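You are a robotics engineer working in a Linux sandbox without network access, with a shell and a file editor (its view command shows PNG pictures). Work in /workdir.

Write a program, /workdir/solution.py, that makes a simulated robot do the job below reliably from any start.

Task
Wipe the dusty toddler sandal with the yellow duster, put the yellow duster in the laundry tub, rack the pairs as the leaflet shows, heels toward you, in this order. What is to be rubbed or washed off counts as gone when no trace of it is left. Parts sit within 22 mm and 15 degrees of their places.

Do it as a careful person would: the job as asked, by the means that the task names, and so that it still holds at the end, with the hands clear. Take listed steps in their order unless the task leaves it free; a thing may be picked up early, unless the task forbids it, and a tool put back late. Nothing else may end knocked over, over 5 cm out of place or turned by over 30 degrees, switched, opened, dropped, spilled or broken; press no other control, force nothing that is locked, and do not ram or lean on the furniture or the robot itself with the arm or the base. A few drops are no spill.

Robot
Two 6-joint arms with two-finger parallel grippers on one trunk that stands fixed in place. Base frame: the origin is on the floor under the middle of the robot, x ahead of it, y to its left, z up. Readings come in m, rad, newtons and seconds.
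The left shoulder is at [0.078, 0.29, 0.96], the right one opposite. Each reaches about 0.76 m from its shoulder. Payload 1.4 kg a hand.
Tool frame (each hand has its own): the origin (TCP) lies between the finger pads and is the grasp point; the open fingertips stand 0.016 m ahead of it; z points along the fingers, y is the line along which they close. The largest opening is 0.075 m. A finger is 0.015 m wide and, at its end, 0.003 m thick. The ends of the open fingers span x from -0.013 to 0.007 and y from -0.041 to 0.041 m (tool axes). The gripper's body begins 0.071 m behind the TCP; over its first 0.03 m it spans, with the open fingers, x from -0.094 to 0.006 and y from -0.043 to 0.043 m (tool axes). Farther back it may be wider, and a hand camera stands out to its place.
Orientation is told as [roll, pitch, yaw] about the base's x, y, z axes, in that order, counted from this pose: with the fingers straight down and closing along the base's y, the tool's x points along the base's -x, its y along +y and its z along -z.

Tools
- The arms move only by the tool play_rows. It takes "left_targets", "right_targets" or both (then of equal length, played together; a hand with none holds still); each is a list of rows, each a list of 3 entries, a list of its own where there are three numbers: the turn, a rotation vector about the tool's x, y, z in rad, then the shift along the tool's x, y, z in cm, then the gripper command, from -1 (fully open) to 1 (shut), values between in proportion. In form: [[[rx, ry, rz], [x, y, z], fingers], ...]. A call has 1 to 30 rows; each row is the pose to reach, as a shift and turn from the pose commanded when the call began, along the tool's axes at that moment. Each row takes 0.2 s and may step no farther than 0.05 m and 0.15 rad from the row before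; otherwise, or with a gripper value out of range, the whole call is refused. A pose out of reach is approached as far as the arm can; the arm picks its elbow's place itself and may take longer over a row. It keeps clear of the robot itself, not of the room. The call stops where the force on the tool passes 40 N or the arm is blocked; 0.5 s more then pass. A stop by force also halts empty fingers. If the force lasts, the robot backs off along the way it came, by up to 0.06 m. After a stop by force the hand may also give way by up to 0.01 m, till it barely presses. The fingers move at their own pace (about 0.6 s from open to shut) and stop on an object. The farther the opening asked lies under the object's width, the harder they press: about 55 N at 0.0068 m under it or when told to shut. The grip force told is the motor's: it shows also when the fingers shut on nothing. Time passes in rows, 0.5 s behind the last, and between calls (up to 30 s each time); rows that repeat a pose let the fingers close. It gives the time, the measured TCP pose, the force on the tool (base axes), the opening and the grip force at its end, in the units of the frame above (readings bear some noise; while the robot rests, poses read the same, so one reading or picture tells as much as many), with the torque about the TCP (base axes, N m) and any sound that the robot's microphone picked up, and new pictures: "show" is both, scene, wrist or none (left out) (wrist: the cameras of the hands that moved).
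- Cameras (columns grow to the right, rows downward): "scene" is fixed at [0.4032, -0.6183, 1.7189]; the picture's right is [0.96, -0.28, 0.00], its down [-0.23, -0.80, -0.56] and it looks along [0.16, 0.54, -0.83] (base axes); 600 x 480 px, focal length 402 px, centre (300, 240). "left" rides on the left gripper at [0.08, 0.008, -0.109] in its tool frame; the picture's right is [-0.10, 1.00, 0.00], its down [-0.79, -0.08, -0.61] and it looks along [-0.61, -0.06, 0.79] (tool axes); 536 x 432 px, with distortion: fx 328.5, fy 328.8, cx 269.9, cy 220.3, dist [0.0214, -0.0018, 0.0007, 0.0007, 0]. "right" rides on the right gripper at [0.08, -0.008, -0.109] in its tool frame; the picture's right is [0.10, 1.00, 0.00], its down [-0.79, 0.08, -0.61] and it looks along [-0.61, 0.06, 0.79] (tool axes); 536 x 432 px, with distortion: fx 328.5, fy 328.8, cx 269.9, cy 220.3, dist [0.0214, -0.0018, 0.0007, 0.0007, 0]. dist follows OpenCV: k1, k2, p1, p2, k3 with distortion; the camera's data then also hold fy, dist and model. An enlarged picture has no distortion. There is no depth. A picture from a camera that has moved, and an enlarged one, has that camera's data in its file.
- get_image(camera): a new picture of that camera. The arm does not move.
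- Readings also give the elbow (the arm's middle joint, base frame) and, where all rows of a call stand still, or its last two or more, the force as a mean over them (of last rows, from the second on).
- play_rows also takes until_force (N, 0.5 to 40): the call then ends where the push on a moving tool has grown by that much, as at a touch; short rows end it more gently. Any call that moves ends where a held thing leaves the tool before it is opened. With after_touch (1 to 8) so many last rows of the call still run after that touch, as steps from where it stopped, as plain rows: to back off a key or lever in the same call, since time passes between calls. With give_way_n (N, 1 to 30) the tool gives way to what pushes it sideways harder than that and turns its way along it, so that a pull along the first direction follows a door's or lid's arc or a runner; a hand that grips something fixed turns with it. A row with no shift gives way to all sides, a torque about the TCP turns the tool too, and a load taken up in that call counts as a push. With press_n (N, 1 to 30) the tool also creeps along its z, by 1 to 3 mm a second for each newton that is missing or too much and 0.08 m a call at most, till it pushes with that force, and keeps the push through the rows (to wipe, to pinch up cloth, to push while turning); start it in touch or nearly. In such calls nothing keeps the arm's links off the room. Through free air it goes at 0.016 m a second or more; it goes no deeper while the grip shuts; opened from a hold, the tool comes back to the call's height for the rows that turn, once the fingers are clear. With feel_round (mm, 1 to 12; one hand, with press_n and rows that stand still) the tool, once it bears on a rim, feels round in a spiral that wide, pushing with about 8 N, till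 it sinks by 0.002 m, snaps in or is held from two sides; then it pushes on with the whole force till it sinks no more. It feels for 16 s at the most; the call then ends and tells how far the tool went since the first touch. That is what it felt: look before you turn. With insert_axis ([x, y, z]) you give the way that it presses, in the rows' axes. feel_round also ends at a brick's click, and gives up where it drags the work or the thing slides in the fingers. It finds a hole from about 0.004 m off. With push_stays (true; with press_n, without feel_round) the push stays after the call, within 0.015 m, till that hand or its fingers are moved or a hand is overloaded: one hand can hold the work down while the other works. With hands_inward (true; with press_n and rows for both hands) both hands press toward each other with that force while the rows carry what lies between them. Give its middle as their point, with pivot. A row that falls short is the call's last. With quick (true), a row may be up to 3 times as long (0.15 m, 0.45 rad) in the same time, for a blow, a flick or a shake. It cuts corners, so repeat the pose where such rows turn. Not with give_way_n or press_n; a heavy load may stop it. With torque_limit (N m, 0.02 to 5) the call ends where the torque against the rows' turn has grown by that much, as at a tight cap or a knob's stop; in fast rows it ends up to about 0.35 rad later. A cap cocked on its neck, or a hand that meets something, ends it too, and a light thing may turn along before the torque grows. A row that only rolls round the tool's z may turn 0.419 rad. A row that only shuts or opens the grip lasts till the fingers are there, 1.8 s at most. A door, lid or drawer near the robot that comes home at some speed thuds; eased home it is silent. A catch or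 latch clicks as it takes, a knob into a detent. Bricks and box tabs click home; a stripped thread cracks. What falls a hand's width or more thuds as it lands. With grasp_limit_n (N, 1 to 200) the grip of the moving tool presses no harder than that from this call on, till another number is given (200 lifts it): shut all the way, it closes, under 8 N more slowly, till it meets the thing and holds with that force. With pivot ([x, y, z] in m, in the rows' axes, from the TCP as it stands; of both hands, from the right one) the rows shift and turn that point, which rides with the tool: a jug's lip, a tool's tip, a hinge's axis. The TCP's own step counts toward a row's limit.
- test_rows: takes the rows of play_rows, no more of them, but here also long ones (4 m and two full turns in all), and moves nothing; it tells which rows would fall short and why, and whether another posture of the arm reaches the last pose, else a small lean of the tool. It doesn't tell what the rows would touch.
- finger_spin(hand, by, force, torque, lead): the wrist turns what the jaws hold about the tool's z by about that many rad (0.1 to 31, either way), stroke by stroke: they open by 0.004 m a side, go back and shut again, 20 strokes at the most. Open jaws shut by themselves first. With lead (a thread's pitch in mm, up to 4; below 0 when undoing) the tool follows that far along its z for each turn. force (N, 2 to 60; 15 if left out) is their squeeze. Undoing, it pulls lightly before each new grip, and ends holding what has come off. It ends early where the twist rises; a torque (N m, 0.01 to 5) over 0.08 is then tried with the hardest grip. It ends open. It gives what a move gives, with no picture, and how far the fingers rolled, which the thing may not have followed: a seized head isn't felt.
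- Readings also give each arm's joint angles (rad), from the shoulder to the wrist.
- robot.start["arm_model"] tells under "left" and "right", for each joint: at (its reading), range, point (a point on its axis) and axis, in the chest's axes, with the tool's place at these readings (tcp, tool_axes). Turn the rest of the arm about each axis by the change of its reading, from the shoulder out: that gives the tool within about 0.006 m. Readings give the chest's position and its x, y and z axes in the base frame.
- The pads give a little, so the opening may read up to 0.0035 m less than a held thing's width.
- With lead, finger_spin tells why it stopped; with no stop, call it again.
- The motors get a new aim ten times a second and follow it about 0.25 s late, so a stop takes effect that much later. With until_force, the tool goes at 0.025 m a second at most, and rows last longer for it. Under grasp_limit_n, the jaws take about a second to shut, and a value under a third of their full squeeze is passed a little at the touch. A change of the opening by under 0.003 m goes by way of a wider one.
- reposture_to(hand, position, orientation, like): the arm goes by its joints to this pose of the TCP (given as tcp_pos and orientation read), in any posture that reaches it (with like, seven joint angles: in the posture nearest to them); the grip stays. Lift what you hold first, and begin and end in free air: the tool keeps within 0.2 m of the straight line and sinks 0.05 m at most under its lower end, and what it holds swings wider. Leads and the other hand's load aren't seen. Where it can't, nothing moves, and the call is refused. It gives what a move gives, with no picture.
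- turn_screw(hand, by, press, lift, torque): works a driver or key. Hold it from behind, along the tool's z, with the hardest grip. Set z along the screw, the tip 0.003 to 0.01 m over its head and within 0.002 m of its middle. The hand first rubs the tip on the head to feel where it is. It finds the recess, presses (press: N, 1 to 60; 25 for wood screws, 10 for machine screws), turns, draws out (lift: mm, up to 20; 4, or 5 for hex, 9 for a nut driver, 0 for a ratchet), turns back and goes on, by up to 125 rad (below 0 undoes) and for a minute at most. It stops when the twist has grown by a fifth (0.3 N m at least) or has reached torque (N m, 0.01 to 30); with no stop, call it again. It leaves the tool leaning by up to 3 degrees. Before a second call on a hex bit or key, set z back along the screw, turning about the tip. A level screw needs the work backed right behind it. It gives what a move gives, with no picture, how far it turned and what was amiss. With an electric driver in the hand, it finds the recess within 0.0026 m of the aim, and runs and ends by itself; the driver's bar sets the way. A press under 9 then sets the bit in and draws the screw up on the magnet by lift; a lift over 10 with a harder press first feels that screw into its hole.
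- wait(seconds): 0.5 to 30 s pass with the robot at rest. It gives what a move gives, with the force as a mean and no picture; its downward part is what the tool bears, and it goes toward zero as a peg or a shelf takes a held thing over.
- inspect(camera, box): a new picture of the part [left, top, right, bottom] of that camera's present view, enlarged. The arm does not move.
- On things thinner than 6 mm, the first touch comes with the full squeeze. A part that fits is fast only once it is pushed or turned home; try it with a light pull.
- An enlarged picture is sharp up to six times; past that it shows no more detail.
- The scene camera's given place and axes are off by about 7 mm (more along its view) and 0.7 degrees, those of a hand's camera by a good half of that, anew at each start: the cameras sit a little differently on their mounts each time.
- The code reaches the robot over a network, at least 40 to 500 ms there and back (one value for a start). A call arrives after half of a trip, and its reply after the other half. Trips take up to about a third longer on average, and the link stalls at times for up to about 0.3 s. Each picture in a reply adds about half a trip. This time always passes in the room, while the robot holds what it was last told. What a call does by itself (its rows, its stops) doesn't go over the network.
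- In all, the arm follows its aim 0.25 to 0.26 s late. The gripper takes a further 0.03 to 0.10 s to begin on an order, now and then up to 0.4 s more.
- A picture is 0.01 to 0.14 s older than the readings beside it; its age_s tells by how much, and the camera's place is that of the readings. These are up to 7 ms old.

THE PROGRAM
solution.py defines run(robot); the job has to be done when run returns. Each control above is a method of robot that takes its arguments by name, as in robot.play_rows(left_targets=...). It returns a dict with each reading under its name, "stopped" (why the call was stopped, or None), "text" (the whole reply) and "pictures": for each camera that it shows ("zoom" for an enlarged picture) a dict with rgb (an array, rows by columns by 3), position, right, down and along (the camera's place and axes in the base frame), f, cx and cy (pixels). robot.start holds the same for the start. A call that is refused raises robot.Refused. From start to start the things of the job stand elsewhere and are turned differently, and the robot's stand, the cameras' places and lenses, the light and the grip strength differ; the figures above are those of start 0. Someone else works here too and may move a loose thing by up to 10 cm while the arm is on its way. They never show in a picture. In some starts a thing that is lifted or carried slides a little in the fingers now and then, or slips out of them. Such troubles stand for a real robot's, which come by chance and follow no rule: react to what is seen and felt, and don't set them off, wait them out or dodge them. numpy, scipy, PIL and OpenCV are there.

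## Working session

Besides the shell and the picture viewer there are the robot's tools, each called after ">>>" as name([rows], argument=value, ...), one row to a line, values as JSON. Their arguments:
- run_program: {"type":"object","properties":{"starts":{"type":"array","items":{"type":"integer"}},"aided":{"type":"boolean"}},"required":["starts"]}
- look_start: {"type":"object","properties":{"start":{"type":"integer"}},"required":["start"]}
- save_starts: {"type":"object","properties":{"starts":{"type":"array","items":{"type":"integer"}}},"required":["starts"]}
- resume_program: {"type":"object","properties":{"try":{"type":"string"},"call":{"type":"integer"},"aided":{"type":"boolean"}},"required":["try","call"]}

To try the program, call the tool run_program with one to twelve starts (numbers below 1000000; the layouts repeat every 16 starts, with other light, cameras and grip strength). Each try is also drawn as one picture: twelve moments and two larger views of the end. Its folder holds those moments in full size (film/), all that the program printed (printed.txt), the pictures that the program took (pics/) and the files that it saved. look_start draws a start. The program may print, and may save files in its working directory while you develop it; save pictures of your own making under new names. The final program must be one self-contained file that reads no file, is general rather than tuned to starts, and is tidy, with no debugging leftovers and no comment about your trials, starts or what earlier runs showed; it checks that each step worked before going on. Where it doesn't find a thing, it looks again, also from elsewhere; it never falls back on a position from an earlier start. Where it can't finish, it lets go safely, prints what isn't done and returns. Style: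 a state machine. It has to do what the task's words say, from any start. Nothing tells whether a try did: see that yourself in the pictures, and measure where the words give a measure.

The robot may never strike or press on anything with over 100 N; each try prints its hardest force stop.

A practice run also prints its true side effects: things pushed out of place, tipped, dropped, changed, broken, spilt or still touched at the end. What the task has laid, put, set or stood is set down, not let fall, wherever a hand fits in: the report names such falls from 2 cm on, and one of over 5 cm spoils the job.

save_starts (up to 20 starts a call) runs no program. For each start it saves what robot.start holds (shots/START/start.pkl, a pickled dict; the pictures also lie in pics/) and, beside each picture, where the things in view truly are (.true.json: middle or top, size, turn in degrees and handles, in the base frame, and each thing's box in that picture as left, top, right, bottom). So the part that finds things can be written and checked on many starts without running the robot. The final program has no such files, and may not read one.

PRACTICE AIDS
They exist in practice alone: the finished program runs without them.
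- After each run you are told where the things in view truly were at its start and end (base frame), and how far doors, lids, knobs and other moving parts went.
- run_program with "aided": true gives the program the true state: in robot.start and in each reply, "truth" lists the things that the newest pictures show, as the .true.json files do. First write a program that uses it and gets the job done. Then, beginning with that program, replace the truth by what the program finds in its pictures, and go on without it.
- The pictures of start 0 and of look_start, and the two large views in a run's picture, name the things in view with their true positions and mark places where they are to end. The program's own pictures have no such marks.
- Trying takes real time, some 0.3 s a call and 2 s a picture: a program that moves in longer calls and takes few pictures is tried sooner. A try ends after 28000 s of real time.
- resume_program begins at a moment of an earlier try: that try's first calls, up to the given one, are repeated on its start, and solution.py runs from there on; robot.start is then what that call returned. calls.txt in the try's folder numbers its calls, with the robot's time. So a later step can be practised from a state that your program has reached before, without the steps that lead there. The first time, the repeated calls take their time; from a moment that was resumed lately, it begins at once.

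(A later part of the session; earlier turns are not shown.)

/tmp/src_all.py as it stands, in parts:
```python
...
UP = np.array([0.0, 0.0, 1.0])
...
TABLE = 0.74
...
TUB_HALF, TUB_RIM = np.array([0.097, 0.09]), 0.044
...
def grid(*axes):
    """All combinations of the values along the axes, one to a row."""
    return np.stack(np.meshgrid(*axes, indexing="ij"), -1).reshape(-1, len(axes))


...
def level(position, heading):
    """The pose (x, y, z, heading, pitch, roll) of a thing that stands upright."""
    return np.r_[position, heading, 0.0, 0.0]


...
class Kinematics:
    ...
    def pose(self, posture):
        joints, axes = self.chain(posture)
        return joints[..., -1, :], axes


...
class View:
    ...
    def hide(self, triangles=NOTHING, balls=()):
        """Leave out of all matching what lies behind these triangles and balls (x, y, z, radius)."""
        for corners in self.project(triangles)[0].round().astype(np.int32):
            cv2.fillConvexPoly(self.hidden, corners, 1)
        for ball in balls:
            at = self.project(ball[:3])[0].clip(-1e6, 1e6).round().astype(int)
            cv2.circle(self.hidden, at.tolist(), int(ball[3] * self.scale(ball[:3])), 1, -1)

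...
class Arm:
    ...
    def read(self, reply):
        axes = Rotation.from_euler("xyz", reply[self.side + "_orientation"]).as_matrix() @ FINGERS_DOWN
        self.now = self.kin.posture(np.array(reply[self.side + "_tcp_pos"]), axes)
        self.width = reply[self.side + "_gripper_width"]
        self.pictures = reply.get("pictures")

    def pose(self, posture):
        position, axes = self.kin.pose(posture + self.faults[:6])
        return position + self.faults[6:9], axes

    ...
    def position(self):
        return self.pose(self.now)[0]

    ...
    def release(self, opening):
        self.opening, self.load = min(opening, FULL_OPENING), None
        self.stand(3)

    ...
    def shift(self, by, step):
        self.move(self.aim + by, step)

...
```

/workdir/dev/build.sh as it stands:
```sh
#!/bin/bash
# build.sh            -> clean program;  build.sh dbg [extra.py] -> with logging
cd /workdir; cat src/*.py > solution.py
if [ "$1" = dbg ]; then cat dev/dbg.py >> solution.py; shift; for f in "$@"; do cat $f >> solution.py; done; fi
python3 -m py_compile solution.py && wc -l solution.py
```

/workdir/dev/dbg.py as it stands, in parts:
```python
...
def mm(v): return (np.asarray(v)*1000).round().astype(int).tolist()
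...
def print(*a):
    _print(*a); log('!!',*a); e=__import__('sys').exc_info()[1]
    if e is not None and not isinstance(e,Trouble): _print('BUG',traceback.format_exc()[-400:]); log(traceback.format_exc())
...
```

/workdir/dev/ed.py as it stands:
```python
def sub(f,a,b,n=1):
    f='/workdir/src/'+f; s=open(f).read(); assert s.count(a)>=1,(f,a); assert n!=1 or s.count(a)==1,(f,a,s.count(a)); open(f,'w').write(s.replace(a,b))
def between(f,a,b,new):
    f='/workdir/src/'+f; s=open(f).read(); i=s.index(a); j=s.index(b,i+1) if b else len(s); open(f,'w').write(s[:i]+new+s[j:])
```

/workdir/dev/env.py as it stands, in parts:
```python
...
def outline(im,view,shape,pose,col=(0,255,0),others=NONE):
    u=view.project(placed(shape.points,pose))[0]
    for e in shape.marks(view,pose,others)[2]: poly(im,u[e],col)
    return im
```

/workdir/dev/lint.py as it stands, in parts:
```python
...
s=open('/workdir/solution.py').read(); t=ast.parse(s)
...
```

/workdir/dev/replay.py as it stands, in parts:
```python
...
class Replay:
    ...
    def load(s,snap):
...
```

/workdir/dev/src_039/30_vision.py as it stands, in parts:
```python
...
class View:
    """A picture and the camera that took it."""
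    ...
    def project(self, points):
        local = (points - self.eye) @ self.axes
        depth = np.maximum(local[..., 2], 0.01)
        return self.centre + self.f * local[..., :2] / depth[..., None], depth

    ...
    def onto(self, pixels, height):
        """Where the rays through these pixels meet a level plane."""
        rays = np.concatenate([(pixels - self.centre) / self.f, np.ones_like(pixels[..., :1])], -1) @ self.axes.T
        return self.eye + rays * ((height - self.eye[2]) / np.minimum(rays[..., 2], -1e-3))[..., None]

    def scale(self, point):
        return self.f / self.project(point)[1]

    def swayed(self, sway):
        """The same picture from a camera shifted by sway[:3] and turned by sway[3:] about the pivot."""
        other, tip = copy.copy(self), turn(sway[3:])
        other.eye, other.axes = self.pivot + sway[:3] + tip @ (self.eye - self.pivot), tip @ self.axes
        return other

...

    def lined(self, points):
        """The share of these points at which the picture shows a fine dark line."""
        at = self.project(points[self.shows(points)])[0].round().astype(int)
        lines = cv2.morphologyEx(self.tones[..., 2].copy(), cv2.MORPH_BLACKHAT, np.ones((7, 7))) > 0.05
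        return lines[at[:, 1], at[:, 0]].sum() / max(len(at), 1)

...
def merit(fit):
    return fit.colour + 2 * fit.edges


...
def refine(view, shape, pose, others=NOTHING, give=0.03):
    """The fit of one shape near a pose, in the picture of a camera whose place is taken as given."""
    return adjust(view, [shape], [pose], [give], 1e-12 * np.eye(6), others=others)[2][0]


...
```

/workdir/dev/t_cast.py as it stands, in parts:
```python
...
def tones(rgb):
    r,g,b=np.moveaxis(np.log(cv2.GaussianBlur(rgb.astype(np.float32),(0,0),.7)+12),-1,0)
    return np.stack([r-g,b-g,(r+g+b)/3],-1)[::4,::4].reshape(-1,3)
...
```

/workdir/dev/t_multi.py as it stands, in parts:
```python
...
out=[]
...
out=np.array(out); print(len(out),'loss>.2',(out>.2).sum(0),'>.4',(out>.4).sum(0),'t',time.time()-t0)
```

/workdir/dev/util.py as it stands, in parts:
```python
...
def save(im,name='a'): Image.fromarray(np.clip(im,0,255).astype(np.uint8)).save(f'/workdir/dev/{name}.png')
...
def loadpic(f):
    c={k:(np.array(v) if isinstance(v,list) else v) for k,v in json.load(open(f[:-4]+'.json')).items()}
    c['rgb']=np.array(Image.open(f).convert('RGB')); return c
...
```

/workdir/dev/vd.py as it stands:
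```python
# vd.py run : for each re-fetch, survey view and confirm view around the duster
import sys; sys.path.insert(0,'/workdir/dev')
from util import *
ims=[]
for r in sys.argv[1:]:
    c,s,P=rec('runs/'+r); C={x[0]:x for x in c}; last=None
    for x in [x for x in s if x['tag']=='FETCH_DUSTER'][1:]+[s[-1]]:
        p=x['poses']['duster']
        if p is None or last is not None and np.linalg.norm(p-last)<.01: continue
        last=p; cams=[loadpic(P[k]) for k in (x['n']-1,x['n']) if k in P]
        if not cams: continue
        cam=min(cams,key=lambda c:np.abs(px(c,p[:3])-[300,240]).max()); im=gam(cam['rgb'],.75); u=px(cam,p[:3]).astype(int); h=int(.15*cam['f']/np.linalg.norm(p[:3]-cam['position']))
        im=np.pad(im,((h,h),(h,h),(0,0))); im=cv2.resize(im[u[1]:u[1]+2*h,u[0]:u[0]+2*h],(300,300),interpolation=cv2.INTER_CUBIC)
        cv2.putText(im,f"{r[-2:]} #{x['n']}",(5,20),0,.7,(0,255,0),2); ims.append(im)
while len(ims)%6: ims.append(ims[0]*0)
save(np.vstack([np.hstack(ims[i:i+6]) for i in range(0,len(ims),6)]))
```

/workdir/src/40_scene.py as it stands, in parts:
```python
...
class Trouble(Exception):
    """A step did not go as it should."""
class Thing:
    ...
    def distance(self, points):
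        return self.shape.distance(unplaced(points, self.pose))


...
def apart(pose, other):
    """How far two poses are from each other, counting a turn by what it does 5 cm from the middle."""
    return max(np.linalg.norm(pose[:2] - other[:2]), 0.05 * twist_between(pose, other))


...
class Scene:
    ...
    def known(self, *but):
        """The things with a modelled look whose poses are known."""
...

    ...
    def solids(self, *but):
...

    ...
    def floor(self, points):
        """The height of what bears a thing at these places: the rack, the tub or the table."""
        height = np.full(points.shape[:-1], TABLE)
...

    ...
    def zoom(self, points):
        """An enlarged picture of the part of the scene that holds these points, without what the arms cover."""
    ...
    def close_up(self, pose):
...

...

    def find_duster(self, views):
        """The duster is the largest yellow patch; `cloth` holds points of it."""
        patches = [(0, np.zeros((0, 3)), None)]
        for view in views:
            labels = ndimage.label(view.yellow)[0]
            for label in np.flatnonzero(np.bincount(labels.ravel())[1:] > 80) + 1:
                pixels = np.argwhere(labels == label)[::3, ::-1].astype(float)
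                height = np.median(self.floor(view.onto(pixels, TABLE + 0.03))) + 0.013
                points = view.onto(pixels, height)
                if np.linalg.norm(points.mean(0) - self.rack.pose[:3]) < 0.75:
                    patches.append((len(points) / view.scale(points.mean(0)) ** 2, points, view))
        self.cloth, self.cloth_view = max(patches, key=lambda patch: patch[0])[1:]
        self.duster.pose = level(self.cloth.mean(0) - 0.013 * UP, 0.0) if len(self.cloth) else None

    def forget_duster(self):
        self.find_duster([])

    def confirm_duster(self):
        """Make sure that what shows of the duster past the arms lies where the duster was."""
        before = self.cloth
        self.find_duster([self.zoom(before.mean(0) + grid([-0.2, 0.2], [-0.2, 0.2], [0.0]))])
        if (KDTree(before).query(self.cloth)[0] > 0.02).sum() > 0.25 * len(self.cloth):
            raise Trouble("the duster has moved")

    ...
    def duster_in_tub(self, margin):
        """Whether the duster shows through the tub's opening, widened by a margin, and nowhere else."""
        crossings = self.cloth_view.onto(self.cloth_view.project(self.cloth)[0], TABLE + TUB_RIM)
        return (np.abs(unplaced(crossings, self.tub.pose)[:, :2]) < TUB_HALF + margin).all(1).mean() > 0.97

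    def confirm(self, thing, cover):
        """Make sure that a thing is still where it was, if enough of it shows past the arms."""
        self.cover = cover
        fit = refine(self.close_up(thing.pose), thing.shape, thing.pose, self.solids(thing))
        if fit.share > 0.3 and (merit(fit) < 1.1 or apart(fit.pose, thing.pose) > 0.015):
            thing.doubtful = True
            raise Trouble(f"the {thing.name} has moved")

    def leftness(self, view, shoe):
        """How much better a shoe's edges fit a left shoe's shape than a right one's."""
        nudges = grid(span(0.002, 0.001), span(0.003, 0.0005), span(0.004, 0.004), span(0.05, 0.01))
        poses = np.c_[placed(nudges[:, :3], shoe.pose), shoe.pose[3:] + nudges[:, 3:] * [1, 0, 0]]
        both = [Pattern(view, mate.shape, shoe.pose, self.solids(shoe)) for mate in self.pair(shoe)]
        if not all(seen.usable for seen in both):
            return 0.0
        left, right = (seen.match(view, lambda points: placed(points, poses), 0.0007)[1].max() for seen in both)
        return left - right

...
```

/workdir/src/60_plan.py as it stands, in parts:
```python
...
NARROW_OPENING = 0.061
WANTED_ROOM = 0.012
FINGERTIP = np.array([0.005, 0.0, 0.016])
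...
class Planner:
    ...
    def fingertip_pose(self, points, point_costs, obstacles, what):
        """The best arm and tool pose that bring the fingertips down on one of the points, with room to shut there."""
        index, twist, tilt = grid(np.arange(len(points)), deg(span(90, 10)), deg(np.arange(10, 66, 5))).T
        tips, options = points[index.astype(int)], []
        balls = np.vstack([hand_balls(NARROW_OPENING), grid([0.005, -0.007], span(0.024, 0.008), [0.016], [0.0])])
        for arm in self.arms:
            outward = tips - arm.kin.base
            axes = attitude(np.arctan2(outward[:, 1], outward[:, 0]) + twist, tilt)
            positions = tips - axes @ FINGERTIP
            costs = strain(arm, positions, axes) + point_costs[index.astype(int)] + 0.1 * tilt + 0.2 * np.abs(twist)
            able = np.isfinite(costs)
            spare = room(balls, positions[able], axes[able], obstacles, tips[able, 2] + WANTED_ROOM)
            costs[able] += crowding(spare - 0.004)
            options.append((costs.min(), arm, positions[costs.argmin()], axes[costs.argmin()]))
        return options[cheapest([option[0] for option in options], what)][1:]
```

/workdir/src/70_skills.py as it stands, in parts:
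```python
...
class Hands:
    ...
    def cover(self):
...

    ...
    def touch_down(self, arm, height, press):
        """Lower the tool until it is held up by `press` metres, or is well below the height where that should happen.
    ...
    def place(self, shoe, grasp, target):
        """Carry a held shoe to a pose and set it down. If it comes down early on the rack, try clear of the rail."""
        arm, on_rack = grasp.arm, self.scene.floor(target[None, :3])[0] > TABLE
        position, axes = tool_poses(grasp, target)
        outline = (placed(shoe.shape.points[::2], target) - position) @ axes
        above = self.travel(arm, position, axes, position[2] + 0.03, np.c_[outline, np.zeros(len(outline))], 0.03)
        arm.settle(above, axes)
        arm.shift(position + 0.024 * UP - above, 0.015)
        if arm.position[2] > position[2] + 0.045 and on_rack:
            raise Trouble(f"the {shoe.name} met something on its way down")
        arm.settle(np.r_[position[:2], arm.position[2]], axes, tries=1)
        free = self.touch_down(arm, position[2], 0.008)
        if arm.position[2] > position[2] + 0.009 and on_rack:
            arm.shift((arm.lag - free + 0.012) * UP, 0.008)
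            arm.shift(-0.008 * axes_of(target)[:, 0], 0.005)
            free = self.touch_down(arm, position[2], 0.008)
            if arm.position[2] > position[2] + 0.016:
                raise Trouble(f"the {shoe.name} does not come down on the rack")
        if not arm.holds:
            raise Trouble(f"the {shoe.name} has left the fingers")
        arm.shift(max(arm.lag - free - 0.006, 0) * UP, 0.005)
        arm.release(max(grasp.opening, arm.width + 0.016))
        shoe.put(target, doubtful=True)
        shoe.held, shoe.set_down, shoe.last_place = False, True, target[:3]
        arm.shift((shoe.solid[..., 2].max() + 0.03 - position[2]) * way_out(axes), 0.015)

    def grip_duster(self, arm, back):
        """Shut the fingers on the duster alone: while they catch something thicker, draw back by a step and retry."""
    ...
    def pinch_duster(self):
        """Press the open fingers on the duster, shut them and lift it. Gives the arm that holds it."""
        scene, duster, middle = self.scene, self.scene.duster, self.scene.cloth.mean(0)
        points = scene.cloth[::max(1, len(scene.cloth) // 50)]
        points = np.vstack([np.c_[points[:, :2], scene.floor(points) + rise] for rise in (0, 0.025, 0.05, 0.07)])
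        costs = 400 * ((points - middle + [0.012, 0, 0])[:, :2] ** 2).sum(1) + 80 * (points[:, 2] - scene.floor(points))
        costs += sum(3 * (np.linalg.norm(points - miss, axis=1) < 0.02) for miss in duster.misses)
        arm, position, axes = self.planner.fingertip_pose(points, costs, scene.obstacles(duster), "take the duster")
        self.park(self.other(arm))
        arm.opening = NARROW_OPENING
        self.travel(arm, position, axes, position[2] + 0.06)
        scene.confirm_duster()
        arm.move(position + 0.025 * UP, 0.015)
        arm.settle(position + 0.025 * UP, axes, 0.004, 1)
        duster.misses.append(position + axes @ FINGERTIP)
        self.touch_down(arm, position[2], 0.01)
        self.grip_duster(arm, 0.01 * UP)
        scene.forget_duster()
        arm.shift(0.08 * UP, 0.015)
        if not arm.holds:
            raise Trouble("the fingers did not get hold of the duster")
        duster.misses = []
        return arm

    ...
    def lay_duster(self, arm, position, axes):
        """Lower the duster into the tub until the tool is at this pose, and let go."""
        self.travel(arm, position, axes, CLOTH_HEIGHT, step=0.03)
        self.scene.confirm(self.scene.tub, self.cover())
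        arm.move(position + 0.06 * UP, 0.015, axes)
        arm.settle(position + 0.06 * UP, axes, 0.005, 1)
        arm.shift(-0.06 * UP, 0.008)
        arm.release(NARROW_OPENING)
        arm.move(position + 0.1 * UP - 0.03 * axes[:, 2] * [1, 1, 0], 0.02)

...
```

View /workdir/dev/a.png

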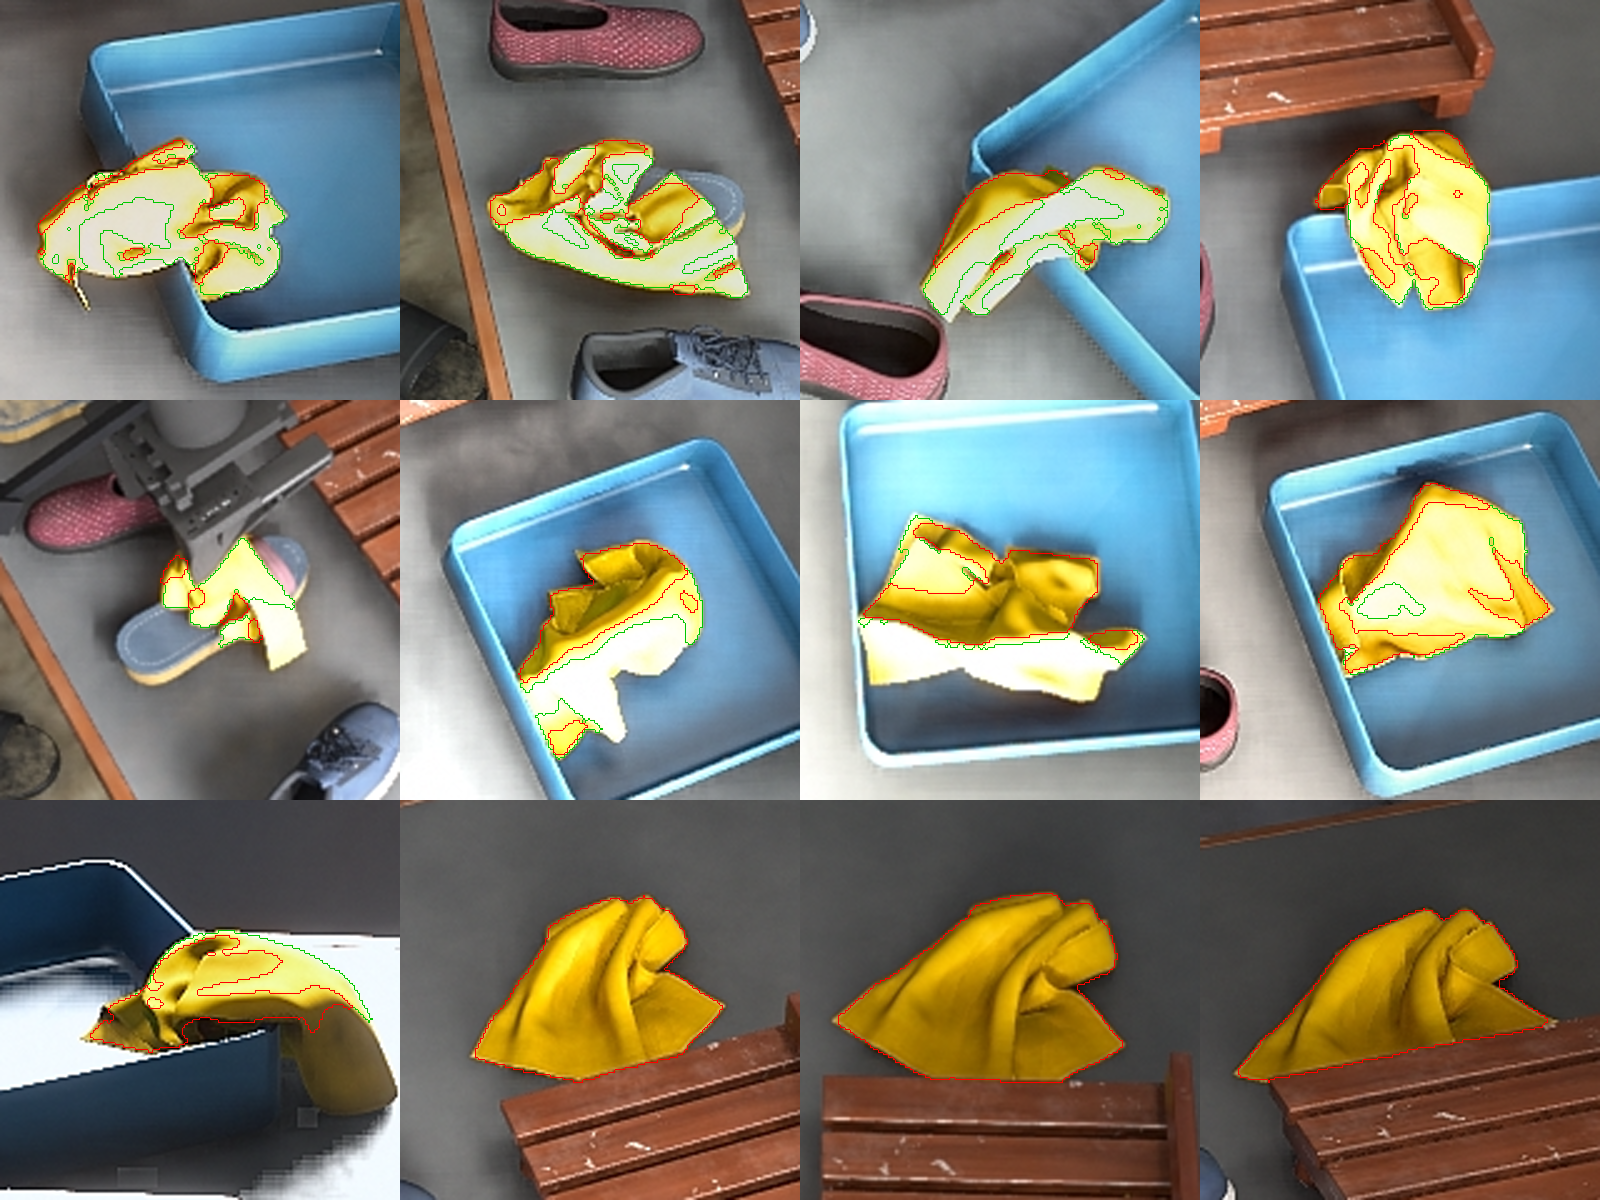

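```bash
cd /workdir; python3 - <<'E'
exec(open('dev/ed.py').read())
sub('30_vision.py','''    def lined(self, points):''','''    def yellow_patches(self):
        """The pixels of each yellow patch, together with its overlit and shaded parts."""
        red, blue = self.tones[..., 0], self.tones[..., 1]
        yellowish = (blue < np.where(self.rgb[..., :2].min(2) > 215, -0.09, -0.5)) & (np.abs(red) < 0.04 - 0.25 * blue)
        grown = ndimage.binary_dilation(self.yellow, iterations=50, mask=ndimage.binary_opening(yellowish | self.yellow))
        labels = ndimage.label(ndimage.maximum_filter(grown, 15))[0] * ndimage.binary_fill_holes(grown)
        large = np.flatnonzero(np.bincount(labels.ravel())[1:] > 80) + 1
        return [np.argwhere(labels == label)[::3, ::-1].astype(float) for label in large]

    def lined(self, points):''')
sub('30_vision.py','''    def scale(self, point):''','''    def slid(self, points, height):
        """The points slid along their lines of sight to a level plane."""
        return self.onto(self.project(points)[0], height)

    def scale(self, point):''')
between('40_scene.py','    def find_duster(','    def forget_duster','''    def draped(self, view, pixels):
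        """The points of a cloth that shows at these pixels, and so lies over whatever it hides there."""
        heights = np.linspace(TABLE + 0.1, TABLE, 26)
        rays = np.array([view.onto(pixels, height) for height in heights])
        met = np.any([thing.distance(rays) < 0.002 for thing in self.known()], 0)
        under = np.where(met.any(0), heights[met.argmax(0)], TABLE)
        return view.onto(pixels, np.maximum(under, np.percentile(under, 80)) + 0.013)

    def find_duster(self, views):
        """The duster is the largest yellow patch; `cloth` holds points of it."""
        patches = [(0, np.zeros((0, 3)), self.camera)]
        for view in views:
            for pixels in view.yellow_patches():
                points = self.draped(view, pixels)
                if np.linalg.norm(points.mean(0) - self.rack.pose[:3]) < 0.75:
                    patches.append((len(points) / view.scale(points.mean(0)) ** 2, points, view))
        self.cloth, self.cloth_view = max(patches, key=lambda patch: patch[0])[1:]
        self.duster.pose = level(self.cloth.mean(0) - 0.013 * UP, 0.0) if len(self.cloth) else None

''')
between('40_scene.py','''        before = self.cloth
''','''            raise Trouble("the duster has moved")''','''        view = self.zoom(self.cloth.mean(0) + grid([-0.2, 0.2], [-0.2, 0.2], [0.0]))
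        before = KDTree(view.slid(self.cloth, TABLE))
        self.find_duster([view])
        if (before.query(view.slid(self.cloth, TABLE))[0] > 0.02).sum() > 0.25 * len(self.cloth):
''')
sub('40_scene.py',"crossings = self.cloth_view.onto(self.cloth_view.project(self.cloth)[0], TABLE + TUB_RIM)","crossings = self.cloth_view.slid(self.cloth, TABLE + TUB_RIM)")
sub('60_plan.py',"obstacles, tips[able, 2] + WANTED_ROOM)","obstacles, self.scene.floor(tips[able]) + WANTED_ROOM)")
between('70_skills.py',"        duster.misses.append(position","        if not arm.holds:\n            raise Trouble(\"the fingers did not get hold","""        tip = position + axes @ FINGERTIP
        duster.misses.append(tip)
        self.touch_down(arm, position[2] + min(tip[2] - scene.floor(tip[None])[0], 0.016), 0.01)
        self.grip_duster(arm, 0.01 * UP)
        scene.forget_duster()
        arm.shift(0.08 * UP, 0.015)
        if arm.holds and scene.tub.distance(tip[None])[0] < 0.05 and scene.has_moved(scene.tub, self.cover()):
            arm.shift(-0.075 * UP, 0.008)
            arm.release(NARROW_OPENING)
            raise Trouble("the tub came up with the duster")
""")
between('40_scene.py','    def confirm(self, thing','    def leftness','''    def has_moved(self, thing, cover):
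        """Whether enough of a thing shows past the arms to tell that it is no longer where it was."""
        self.cover = cover
        fit = refine(self.close_up(thing.pose), thing.shape, thing.pose, self.solids(thing))
        moved = fit.share > 0.3 and (merit(fit) < 1.1 or apart(fit.pose, thing.pose) > 0.015)
        thing.doubtful |= moved
        return moved

''')
sub('70_skills.py','''        self.scene.confirm(self.scene.tub, self.cover())''','''        if self.scene.has_moved(self.scene.tub, self.cover()):
            raise Trouble("the tub has moved")''')
sub('70_skills.py','''        """Press the open fingers on the duster, shut them and lift it. Gives the arm that holds it."""''','''        """Pinch the duster and lift it: pressing on what bears it, or above a thing under it. Gives the arm."""''')
E
grep -n "confirm(" src/*.py dev/dbg.py; dev/build.sh && python3 dev/lint.py; cat > dev/t_drape.py <<'E'
exec(open('/workdir/dev/replay.py').read())
import time
for run in sorted(glob.glob('/workdir/runs/039*')+glob.glob('/workdir/runs/04[12]*')):
    R=Replay(run); last=None; sc=R.scene; out=[]
    S=[s for s in R.snaps if isinstance(s['tag'],str)]
    for i,sn in enumerate(S):
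        if not (sn['tag']=='CHOOSE' and S[i-1]['tag']=='SURVEY' and (S[i-2]['tag']=='STOW_DUSTER' or not out and S[i+1]['tag']=='FETCH_DUSTER')): continue
        n=sn['n']; R.load(sn)
        if n not in R.P: continue
        V=[View(loadpic(R.P[k])).swayed(sn['sway']) for k in (n-1,n)]; old=sn['poses']['duster']
        t=time.time(); sc.find_duster(V); t=time.time()-t
        T=[t for k in (n-1,n) for t in R.C[k][3].get('truth') or [] if 'duster' in t['name']]
        if not T or old is None or sc.duster.pose is None: out.append('-'); continue
        rk=np.round((sc.rack.pose[:2]-[.721,.05]).mean()/.05)*.05+np.array([.721,.05]); c=np.array(T[0]['centre'])[:2]+sc.rack.pose[:2]-rk
        out.append(f"{mm(old[:2]-c)}>{mm(sc.duster.pose[:2]-c)}{'IN' if sc.duster_in_tub(0) else ''}")
    print(run[-11:],'%.2f'%t,' '.join(out))
E
OMP_NUM_THREADS=1 python3 dev/t_drape.py
```

```text
2068 solution.py
unused ['_', 'align', 'approach', 'check_dust', 'choose', 'examine', 'fetch_duster', 'give_up', 'look_around', 'recover', 'stow_duster', 'tell_feet', 'unhook']
undefined []
long lines []
blank runs []
039_start80 0.06 [-13, -8]>[-12, -8] [19, -28]>[11, -1]IN
039_start81 0.06 [-21, -7]>[-21, -7] [15, -22]>[11, -5]IN
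039_start82 0.06 
039_start83 0.06 [-9, -18]>[-9, -18] [2, 21]>[-1, 10]IN
039_start84 0.05 [-15, -8]>[-15, -8] [17, -29]>[5, -4]
039_start85 0.05 [-6, -18]>[-7, -17] [-8, 14]>[-10, 15]IN
039_start86 0.05 [-14, -7]>[-15, -7] [4, -18]>[5, -23]IN
039_start87 0.05 [-20, -13]>[-20, -14] [-2, 4]>[-2, -3]IN
039_start88 0.06 [-19, -7]>[-19, -8] [13, -30]>[11, -27]IN
039_start89 0.06 [-16, -16]>[-16, -16] [-23, 1]>[7, -1]IN
039_start90 0.05 [-12, -11]>[-12, -11] [-7, 2]>[-5, -3]IN
039_start91 0.05 [-12, -12]>[-12, -12] [-6, 5]>[-4, 1]IN
041_start84 0.05 [9, -12]>[2, 16] [-2, -1]>[-1, -7]IN
041_start92 0.05 [8, -9]>[5, -9] [-6, 0]>[-4, -6]IN
041_start93 0.05 [4, 17]>[-9, -8] [-14, 33]>[-17, 31]IN
041_start94 0.31 [-1, -11]>[-8, 22]
041_start95 0.05 [18, -26]>[9, -11] [-11, -5]>[-10, -9]IN
041_start97 0.05 
042_start93 0.06 [-2, 56]>[-5, 0] [-10, 5]>[1, -12]
042_start94 0.05 [0, -8]>[-7, 21] [8, -1]>[0, 35]
042_start96 0.05 [-22, 50]>[3, -8] [-13, 27]>[-5, 1]
042_start97 0.06 [17, -44]>[4, 16] [-3, -48]>[-15, 12] [1, -22]>[-8, 39]
042_start98 0.05 [15, 17]>[7, 4] [41, 16]>[8, 15]
042_start99 0.30 [0, 14]>[-3, -8]
```

```bash
cd /workdir; rm -rf runs/041_*/pics; dev/build.sh dbg dev/x_rim.py
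```

```text
2196 solution.py
```

>>> run_program(starts=[93,94,96,97,98,99], aided=true)

```text
start 93: the program ran to its end; ended at 144 s after 64 calls; force stops 0; side effects: none; picture: runs/043_start93/film.png
truly, at the start (base frame, m): yellow duster middle [0.682, 0.399, 0.751]; dusty toddler sandal middle [0.488, 0.085, 0.763], turned -91.0 degrees; tub top [0.761, -0.43, 0.744], turned -75.0 degrees; toddler clog middle [0.491, 0.17, 0.765], turned -91.0 degrees; toddler clog middle [0.56, 0.486, 0.765], turned -9.0 degrees; toddler sandal middle [0.487, -0.14, 0.763], turned -84.0 degrees; toddler trainer middle [0.48, -0.297, 0.775], turned -61.0 degrees; toddler trainer middle [0.486, 0.255, 0.775], turned -90.0 degrees; toddler slip-on middle [0.553, -0.48, 0.767], turned 143.0 degrees; toddler slip-on middle [0.473, -0.038, 0.767], turned 67.0 degrees; toddler shoe rack middle [0.671, 0.0, 0.771], turned -90.0 degrees
truly, at the end (base frame, m): yellow duster middle [0.712, -0.421, 0.762]; dusty toddler sandal middle [0.488, 0.085, 0.763], turned -91.0 degrees; tub top [0.761, -0.43, 0.744], turned -75.0 degrees; toddler clog middle [0.491, 0.17, 0.765], turned -91.0 degrees; toddler clog middle [0.56, 0.486, 0.765], turned -9.0 degrees; toddler sandal middle [0.487, -0.14, 0.763], turned -84.0 degrees; toddler trainer middle [0.48, -0.297, 0.775], turned -61.0 degrees; toddler trainer middle [0.469, 0.318, 0.775], turned -76.0 degrees; toddler slip-on middle [0.553, -0.48, 0.767], turned 143.0 degrees; toddler slip-on middle [0.473, -0.038, 0.767], turned 67.0 degrees; toddler shoe rack middle [0.671, 0.0, 0.771], turned -90.0 degrees
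Not done: the left clog is not racked; the right clog is not racked; t

start 94: the program ran to its end; ended at 405 s after 254 calls; force stops 0; side effects: none; picture: runs/043_start94/film.png
truly, at the start (base frame, m): yellow duster middle [0.682, 0.399, 0.751]; dusty toddler sandal middle [0.472, 0.073, 0.763], turned -84.0 degrees; tub top [0.673, -0.444, 0.744], turned -95.0 degrees; toddler clog middle [0.469, 0.179, 0.765], turned -75.0 degrees; toddler clog middle [0.541, 0.473, 0.765], turned -63.0 degrees; toddler sandal middle [0.487, -0.162, 0.763], turned -88.0 degrees; toddler trainer middle [0.455, -0.293, 0.775], turned -100.0 degrees; toddler trainer middle [0.492, 0.295, 0.775], turned -109.0 degrees; toddler slip-on middle [0.482, -0.424, 0.767], turned -138.0 degrees; toddler slip-on middle [0.481, -0.071, 0.767], turned 90.0 degrees
truly, at the end (base frame, m): yellow duster middle [0.689, -0.319, 0.75]; dusty toddler sandal middle [0.472, 0.073, 0.763], turned -84.0 degrees; tub top [0.674, -0.424, 0.747], turned -93.0 degrees; toddler clog middle [0.469, 0.179, 0.765], turned -75.0 degrees; toddler clog middle [0.541, 0.473, 0.765], turned -63.0 degrees; toddler sandal middle [0.487, -0.162, 0.763], turned -88.0 degrees; toddler trainer middle [0.455, -0.293, 0.775], turned -100.0 degrees; toddler trainer middle [0.492, 0.295, 0.775], turned -109.0 degrees; toddler slip-on middle [0.482, -0.424, 0.767], turned -138.0 degrees; toddler slip-on middle [0.481, -0.071, 0.767], turned 90.0 degrees
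FETCH_DUSTER: the fingers did not get hold of the duster
FETCH_DUSTER: the fingers did not get hold of the duster
FETCH_DUSTER: the fingers did not get hold of the duster
FETCH_DUSTER: the fingers did not get hold of the duster
FETCH_DUSTER: the fingers did not get hold of the duster
FETCH_DUSTER: the fingers did not get hold of the duster
FETCH_DUSTER: the tub came up with the duster
Not done: the left clog is not racked; the right clog is not racked; t

start 96: the program ran to its end; ended at 267 s after 156 calls; force stops 0; side effects: none; picture: runs/043_start96/film.png
truly, at the start (base frame, m): yellow duster middle [0.732, 0.449, 0.751]; dusty toddler sandal middle [0.521, 0.126, 0.763], turned -97.0 degrees; tub top [0.771, -0.413, 0.744], turned -70.0 degrees; toddler clog middle [0.52, 0.223, 0.765], turned -83.0 degrees; toddler clog middle [0.504, 0.455, 0.765], turned -33.0 degrees; toddler sandal middle [0.528, -0.106, 0.763], turned 67.0 degrees; toddler trainer middle [0.533, -0.252, 0.775], turned -93.0 degrees; toddler trainer middle [0.537, 0.326, 0.775], turned -94.0 degrees; toddler slip-on middle [0.544, -0.433, 0.767], turned 56.0 degrees; toddler slip-on middle [0.539, 0.028, 0.767], turned -101.0 degrees
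truly, at the end (base frame, m): yellow duster middle [0.782, -0.391, 0.76]; dusty toddler sandal middle [0.521, 0.126, 0.763], turned -97.0 degrees; tub top [0.784, -0.426, 0.744], turned -68.0 degrees; toddler clog middle [0.52, 0.223, 0.765], turned -83.0 degrees; toddler clog middle [0.504, 0.455, 0.765], turned -33.0 degrees; toddler sandal middle [0.528, -0.106, 0.763], turned 67.0 degrees; toddler trainer middle [0.533, -0.252, 0.775], turned -93.0 degrees; toddler trainer middle [0.537, 0.326, 0.775], turned -94.0 degrees; toddler slip-on middle [0.544, -0.433, 0.767], turned 56.0 degrees; toddler slip-on middle [0.538, 0.028, 0.767], turned -102.0 degrees
FETCH_DUSTER: the fingers did not get hold of the duster
FETCH_DUSTER: the fingers did not get hold of the duster
Not done: the left clog is not racked; the right clog is not racked; t

start 97: the program ran to its end; ended at 275 s after 160 calls; force stops 0; side effects: none; picture: runs/043_start97/film.png
truly, at the start (base frame, m): yellow duster middle [0.732, 0.449, 0.751]; dusty toddler sandal middle [0.529, 0.118, 0.763], turned -88.0 degrees; tub top [0.75, -0.403, 0.744], turned -61.0 degrees; toddler clog middle [0.549, 0.209, 0.765], turned -90.0 degrees; toddler clog middle [0.545, 0.459, 0.765], turned 58.0 degrees; toddler sandal middle [0.531, -0.112, 0.763], turned -94.0 degrees; toddler trainer middle [0.527, -0.207, 0.775], turned -99.0 degrees; toddler trainer middle [0.542, 0.339, 0.775], turned -99.0 degrees; toddler slip-on middle [0.467, -0.333, 0.767], turned 44.0 degrees; toddler slip-on middle [0.515, -0.019, 0.767], turned -92.0 degrees
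truly, at the end (base frame, m): yellow duster middle [0.755, -0.427, 0.755]; dusty toddler sandal middle [0.529, 0.118, 0.763], turned -88.0 degrees; tub top [0.752, -0.408, 0.744], turned -61.0 degrees; toddler clog middle [0.549, 0.209, 0.765], turned -90.0 degrees; toddler clog middle [0.545, 0.459, 0.765], turned 58.0 degrees; toddler sandal middle [0.531, -0.112, 0.763], turned -94.0 degrees; toddler trainer middle [0.527, -0.207, 0.775], turned -99.0 degrees; toddler trainer middle [0.542, 0.339, 0.775], turned -99.0 degrees; toddler slip-on middle [0.467, -0.333, 0.767], turned 44.0 degrees; toddler slip-on middle [0.515, -0.019, 0.767], turned -92.0 degrees
FETCH_DUSTER: the fingers did not get hold of the duster
FETCH_DUSTER: the fingers did not get hold of the duster
FETCH_DUSTER: the fingers did not get hold of the duster
Not done: the left clog is not racked; the right clog is not racked; t

start 98: the program ran to its end; ended at 263 s after 135 calls; force stops 0; side effects: none; picture: runs/043_start98/film.png
truly, at the start (base frame, m): yellow duster middle [0.732, 0.449, 0.751]; dusty toddler sandal middle [0.525, 0.122, 0.763], turned -79.0 degrees; tub top [0.784, -0.41, 0.744], turned -99.0 degrees; toddler clog middle [0.524, 0.219, 0.765], turned -89.0 degrees; toddler clog middle [0.528, 0.456, 0.765], turned 26.0 degrees; toddler sandal middle [0.543, -0.097, 0.763], turned -86.0 degrees; toddler trainer middle [0.533, -0.205, 0.775], turned -77.0 degrees; toddler trainer middle [0.534, 0.301, 0.775], turned -100.0 degrees; toddler slip-on middle [0.511, -0.378, 0.767], turned -68.0 degrees; toddler slip-on middle [0.522, -0.001, 0.767], turned 78.0 degrees
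truly, at the end (base frame, m): yellow duster middle [0.774, -0.43, 0.763]; dusty toddler sandal middle [0.525, 0.122, 0.763], turned -79.0 degrees; tub top [0.784, -0.41, 0.744], turned -99.0 degrees; toddler clog middle [0.524, 0.219, 0.765], turned -89.0 degrees; toddler clog middle [0.528, 0.456, 0.765], turned 26.0 degrees; toddler sandal middle [0.56, -0.072, 0.763], turned -88.0 degrees; toddler trainer middle [0.533, -0.205, 0.775], turned -77.0 degrees; toddler trainer middle [0.534, 0.301, 0.775], turned -100.0 degrees; toddler slip-on middle [0.511, -0.378, 0.767], turned -68.0 degrees; toddler slip-on middle [0.522, -0.001, 0.767], turned 78.0 degrees; toddler shoe rack middle [0.721, 0.05, 0.771], turned -90.0 degrees
Not done: the left clog is not racked; the right clog is not racked; t

start 99: the program ran to its end; ended at 1862 s after 810 calls; force stops 0; side effects: none; picture: runs/043_start99/film.png
truly, at the start (base frame, m): yellow duster middle [0.732, 0.449, 0.751]; dusty toddler sandal middle [0.522, 0.124, 0.763], turned -88.0 degrees; tub top [0.761, -0.412, 0.744], turned -91.0 degrees; toddler clog middle [0.518, 0.228, 0.765], turned -92.0 degrees; toddler clog middle [0.5, 0.522, 0.765], turned -100.0 degrees; toddler sandal middle [0.497, -0.127, 0.763], turned -87.0 degrees; toddler trainer middle [0.529, -0.225, 0.775], turned -88.0 degrees; toddler trainer middle [0.522, 0.332, 0.775], turned -118.0 degrees; toddler slip-on middle [0.584, -0.383, 0.767], turned 151.0 degrees; toddler slip-on middle [0.517, 0.028, 0.767], turned -100.0 degrees
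truly, at the end (base frame, m): yellow duster middle [0.53, -0.239, 0.795]; dusty toddler sandal middle [0.522, 0.124, 0.763], turned -88.0 degrees; tub top [0.761, -0.412, 0.744], turned -91.0 degrees; toddler clog middle [0.518, 0.228, 0.765], turned -92.0 degrees; toddler clog middle [0.5, 0.522, 0.765], turned -100.0 degrees; toddler sandal middle [0.497, -0.127, 0.763], turned -87.0 degrees; toddler trainer middle [0.529, -0.225, 0.775], turned -88.0 degrees; toddler trainer middle [0.522, 0.332, 0.775], turned -118.0 degrees; toddler slip-on middle [0.584, -0.383, 0.767], turned 151.0 degrees; toddler slip-on middle [0.517, 0.028, 0.767], turned -100.0 degrees
EXAMINE: the left trainer is not where it was
EXAMINE: the left trainer is not where it was
EXAMINE: the left trainer is not where it was
EXAMINE: the left trainer is not where it was
EXAMINE: the left trainer is not where it was
LOOK_AROUND: not to be found: left trainer
LOOK_AROUND: not to be found: left trainer
EXAMINE: the left trainer is not where it was
LOOK_AROUND: not to be found: left trainer
LOOK_AROUND: not to be found: left trainer
LOOK_AROUND: not to be found: left trainer
LOOK_AROUND: not to be found: left trainer
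LOOK_AROUND: not to be found: left trainer
LOOK_AROUND: not to be found: left trainer
Not done: the duster is not in the tub; the left clog is not racked; t
```

```bash
cd /workdir; for s in 94 96 97; do echo == $s; grep -E "RIM|grip#|in_tub|touch|!!" runs/043_start$s/log.txt | sed -n '/RIM/,$p' | cut -c1-70 | sed -E 's/ +/ /g; s/duster //; s/right //; s/lag.*calls//; s/FETCH_DUSTER: the fingers.*//; s/in_tub 0.0 False//' | tr '\n' ';'; echo; done; python3 dev/vd.py 043_start94 043_start96 043_start97 043_start93
```

```text
== 94
 RIM 0 [594, -355, 801]; ; touch 5 free-0 ..69; grip#70 w0.0019 at[651, -430, 766]; RIM 4 [479, -421, 875]; ; touch 3 free-0 ..91; grip#92 w0.0028 at[540, -362, 759]; RIM 3 [629, -158, 856]; ; touch 6 free0 ..113; grip#114 w0.0040 at[635, -151, 802]; in_tub 0.01 False; touch 13 free1 ..134; grip#135 w0.0040 at[687, -479, 765]; in_tub 0.02 False; touch -15 free0 ..156; grip#157 w0.0000 at[664, -365, 808];!! ; grip#159 w0.0000 at[664, -366, 887]; in_tub 0.02 False; touch 4 free-6 ..170; grip#171 w0.0002 at[636, -299, 800];!! ; grip#173 w0.0002 at[633, -304, 872]; in_tub 0.02 False; touch -14 free1 ..185; grip#186 w0.0287 at[673, -290, 781]; grip#189 w0.0287 at[670, -294, 783]; grip#192 w0.0283 at[667, -294, 790]; grip#195 w0.0275 at[667, -293, 801];!! ; in_tub 0.02 False; touch -14 free0 ..207; grip#208 w0.0000 at[665, -311, 803];!! ; grip#210 w0.0000 at[668, -311, 890]; in_tub 0.02 False; touch -14 free3 ..219; grip#220 w0.0000 at[684, -308, 803];!! ; grip#222 w0.0000 at[687, -308, 883]; in_tub 0.02 False; touch -16 free1 ..231; grip#232 w0.0000 at[646, -312, 798];!! ; grip#234 w0.0000 at[648, -312, 889]; in_tub 0.02 False; touch -19 free-0 ..245; grip#246 w0.0021 at[668, -341, 801];!! FETCH_DUSTER: the tub came up with the duster; in_tub 0.02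 True;!! Not done: the left clog is not racked; the clog is not racked;
== 96
 RIM 1 [714, -320, 798]; ; touch 2 free0 ..64; grip#65 w0.0032 at[688, -304, 758]; RIM 4 [526, 34, 873]; ; ; touch 1 free-0 ..92; grip#93 w0.0000 at[578, -26, 757];!! ; grip#95 w0.0000 at[573, -28, 819]; ; touch -14 free-1 ..104; grip#105 w0.0000 at[574, -28, 776];!! ; grip#107 w0.0000 at[575, -28, 856]; ; touch -18 free-4 ..119; grip#120 w0.0035 at[586, 54, 776]; RIM 2 [714, -480, 798]; ; touch 3 free1 ..141; grip#142 w0.0017 at[672, -498, 758]; in_tub 0.01 True;!! Not done: the left clog is not racked; the clog is not racked;
== 97
 RIM 0 [656, -415, 798]; ; touch -15 free3 ..64; grip#65 w0.0021 at[686, -408, 779]; RIM 2 [701, -495, 798]; ; touch -14 free1 ..85; grip#86 w0.0000 at[689, -430, 779];!! ; grip#88 w0.0000 at[691, -430, 858]; ; touch -16 free0 ..97; grip#98 w0.0001 at[708, -408, 783];!! ; grip#100 w0.0001 at[707, -407, 859]; ; touch -14 free2 ..109; grip#110 w0.0003 at[691, -385, 780];!! ; grip#112 w0.0003 at[692, -384, 857]; ; touch -13 free0 ..121; grip#122 w0.0009 at[703, -459, 782]; RIM 1 [701, -335, 798]; ; touch 2 free1 ..144; grip#145 w0.0010 at[673, -301, 758]; in_tub 0.01 True;!! Not done: the left clog is not racked; the clog is not racked;
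```

View /workdir/dev/a.png

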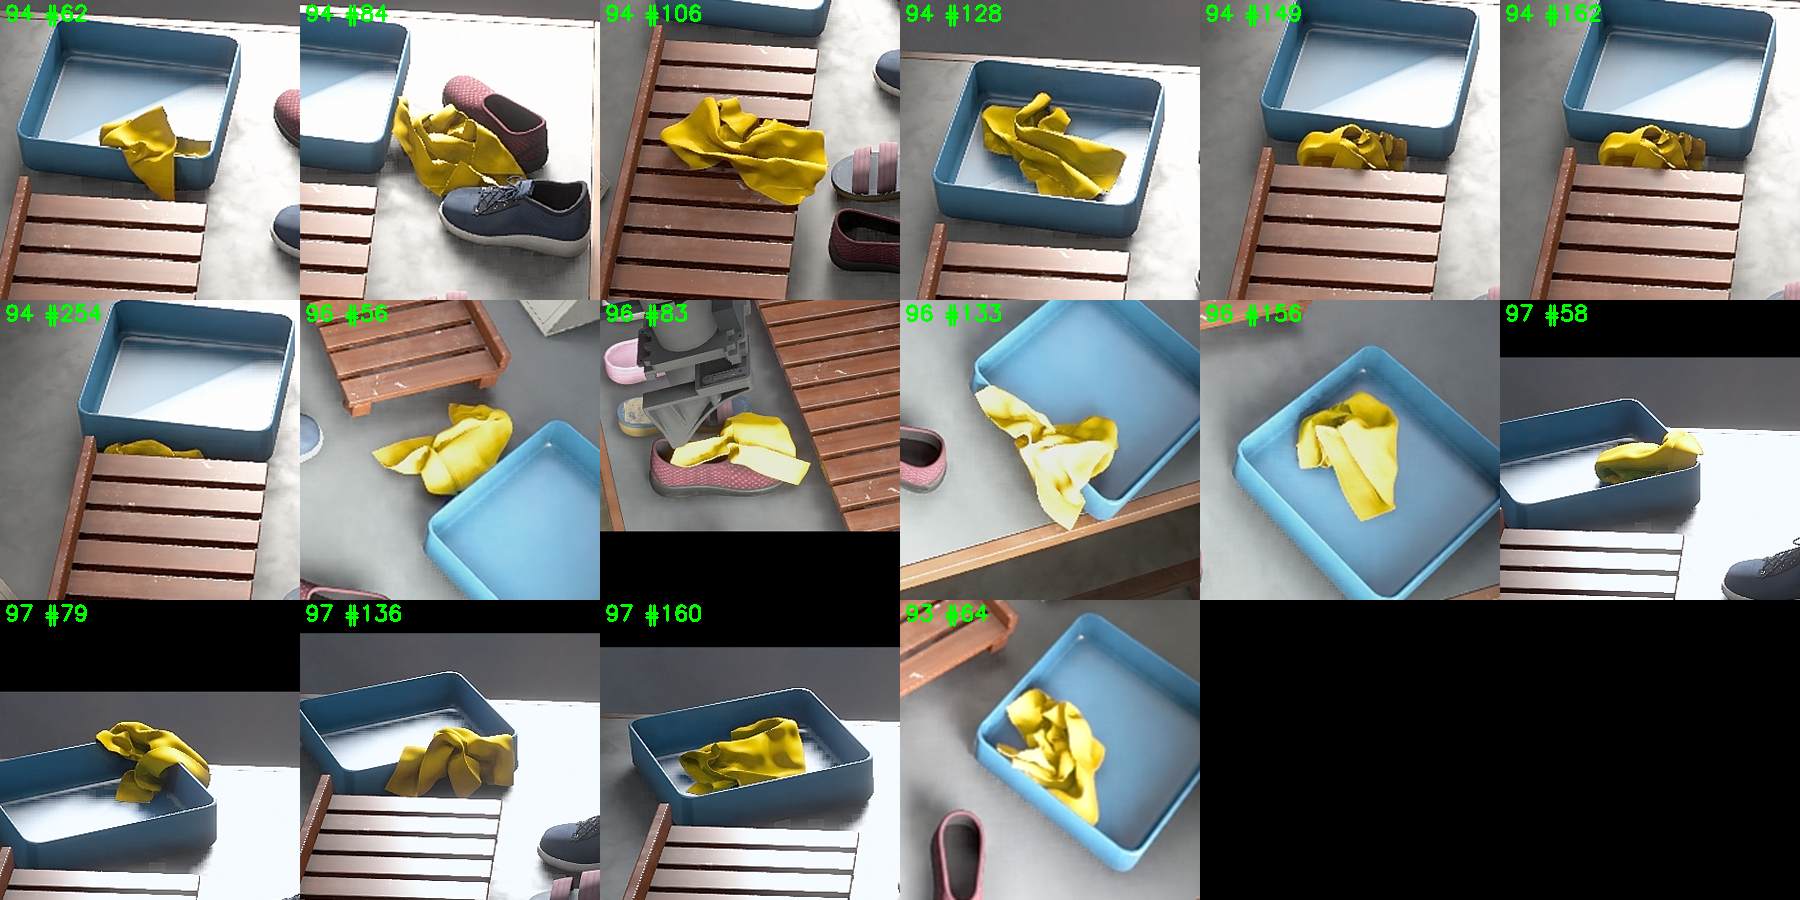

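```bash
cd /workdir; cat > dev/t_tub3.py <<'E'
exec(open('/workdir/dev/replay.py').read())
ims=[]
for run in sorted(glob.glob('/workdir/runs/04[23]*')):
    R=Replay(run); last=None; o=[]
    for x in R.snaps:
        p=x['poses']['tub']
        if p is not None and (last is None or abs(p-last)[:2].max()>0.008):
            o.append(f"{x['n']}:{mm(p[:2])}"); 
            if run.endswith('043_start94'):
                v=View(loadpic(R.P[x['n']])).swayed(x['sway']); R.load(x); v.hide(balls=R.job.hands.cover()); im=gam(v.rgb,.7).copy(); im[v.hidden>0]//=2
                ims.append(outline(im,v,R.scene.tub.shape,p)); print(refine(v,R.scene.tub.shape,p,R.scene.solids(R.scene.tub))[1:], refine(v,R.scene.tub.shape,p if last is None else last,R.scene.solids(R.scene.tub))[1:])
            last=p
    print(run[-11:],' '.join(o))
save(np.hstack(ims[:3]))
E
OMP_NUM_THREADS=1 python3 dev/t_tub3.py | sed 's/np.float64//g'
```

```text
042_start93 6:[749, -436]
042_start94 6:[674, -442] 49:[665, -355] 59:[674, -448] 101:[675, -361] 120:[725, -540] 134:[806, -651]
042_start96 6:[768, -408]
042_start97 6:[750, -412] 147:[742, -604]
042_start98 6:[792, -413]
042_start99 6:[759, -390] 74:[630, 101] 88:[619, -48]
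043_start93 6:[749, -436]
((0.6802156043654839), (0.6167652050351298), (1.0), (895.4469109085819)) ((0.6802156043654839), (0.6167652050351298), (1.0), (895.4469109085819))
((0.24441262873774108), (0.6994618131198985), (0.6634148784904159), (745.6408292276062)) ((0.6995541995643699), (0.5818774393494017), (1.0), (883.4229186297152))
((0.7928739191312204), (0.5540153326616348), (0.8551446265742584), (658.6617898302684)) ((0.21461005609506723), (0.7077685975211784), (0.5448018833239727), (745.6398755860193))
((0.17610698325584823), (0.6568664434779188), (0.7161721373096944), (691.3223176624267)) ((0.7185761021078011), (0.4799348235077478), (0.9992949776440296), (782.0856043814281))
((0.6900919861029144), (0.6968961109903282), (0.9999999999999999), (894.13465831786)) ((0.15616657495211977), (0.6759730621913871), (0.7161638911428302), (691.3431467089824))
((0.14909195093434496), (0.6984784240522213), (0.44425493331334553), (600.8149165524337)) ((0.7942783848973705), (0.69990728847549), (0.7843924322309921), (894.1579171773404))
((0.6270467606628606), (0.6525864602653948), (0.870895335377142), (707.0474922353641)) ((0.09237981246288034), (0.6089828142441707), (0.490689606347387), (690.7837019779957))
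((0.024587519321937572), (0.6629134177324922), (0.5488024843797341), (561.2752417125204)) ((0.6180905425956448), (0.5202416865734535), (1.0000000000000002), (793.3941850632583))
043_start94 6:[674, -442] 52:[675, -355] 62:[674, -456] 84:[675, -360] 106:[674, -448] 128:[675, -322] 149:[674, -441] 254:[674, -333]
043_start96 6:[767, -408]
043_start97 6:[750, -412]
043_start98 6:[792, -413]
043_start99 6:[759, -390]
```

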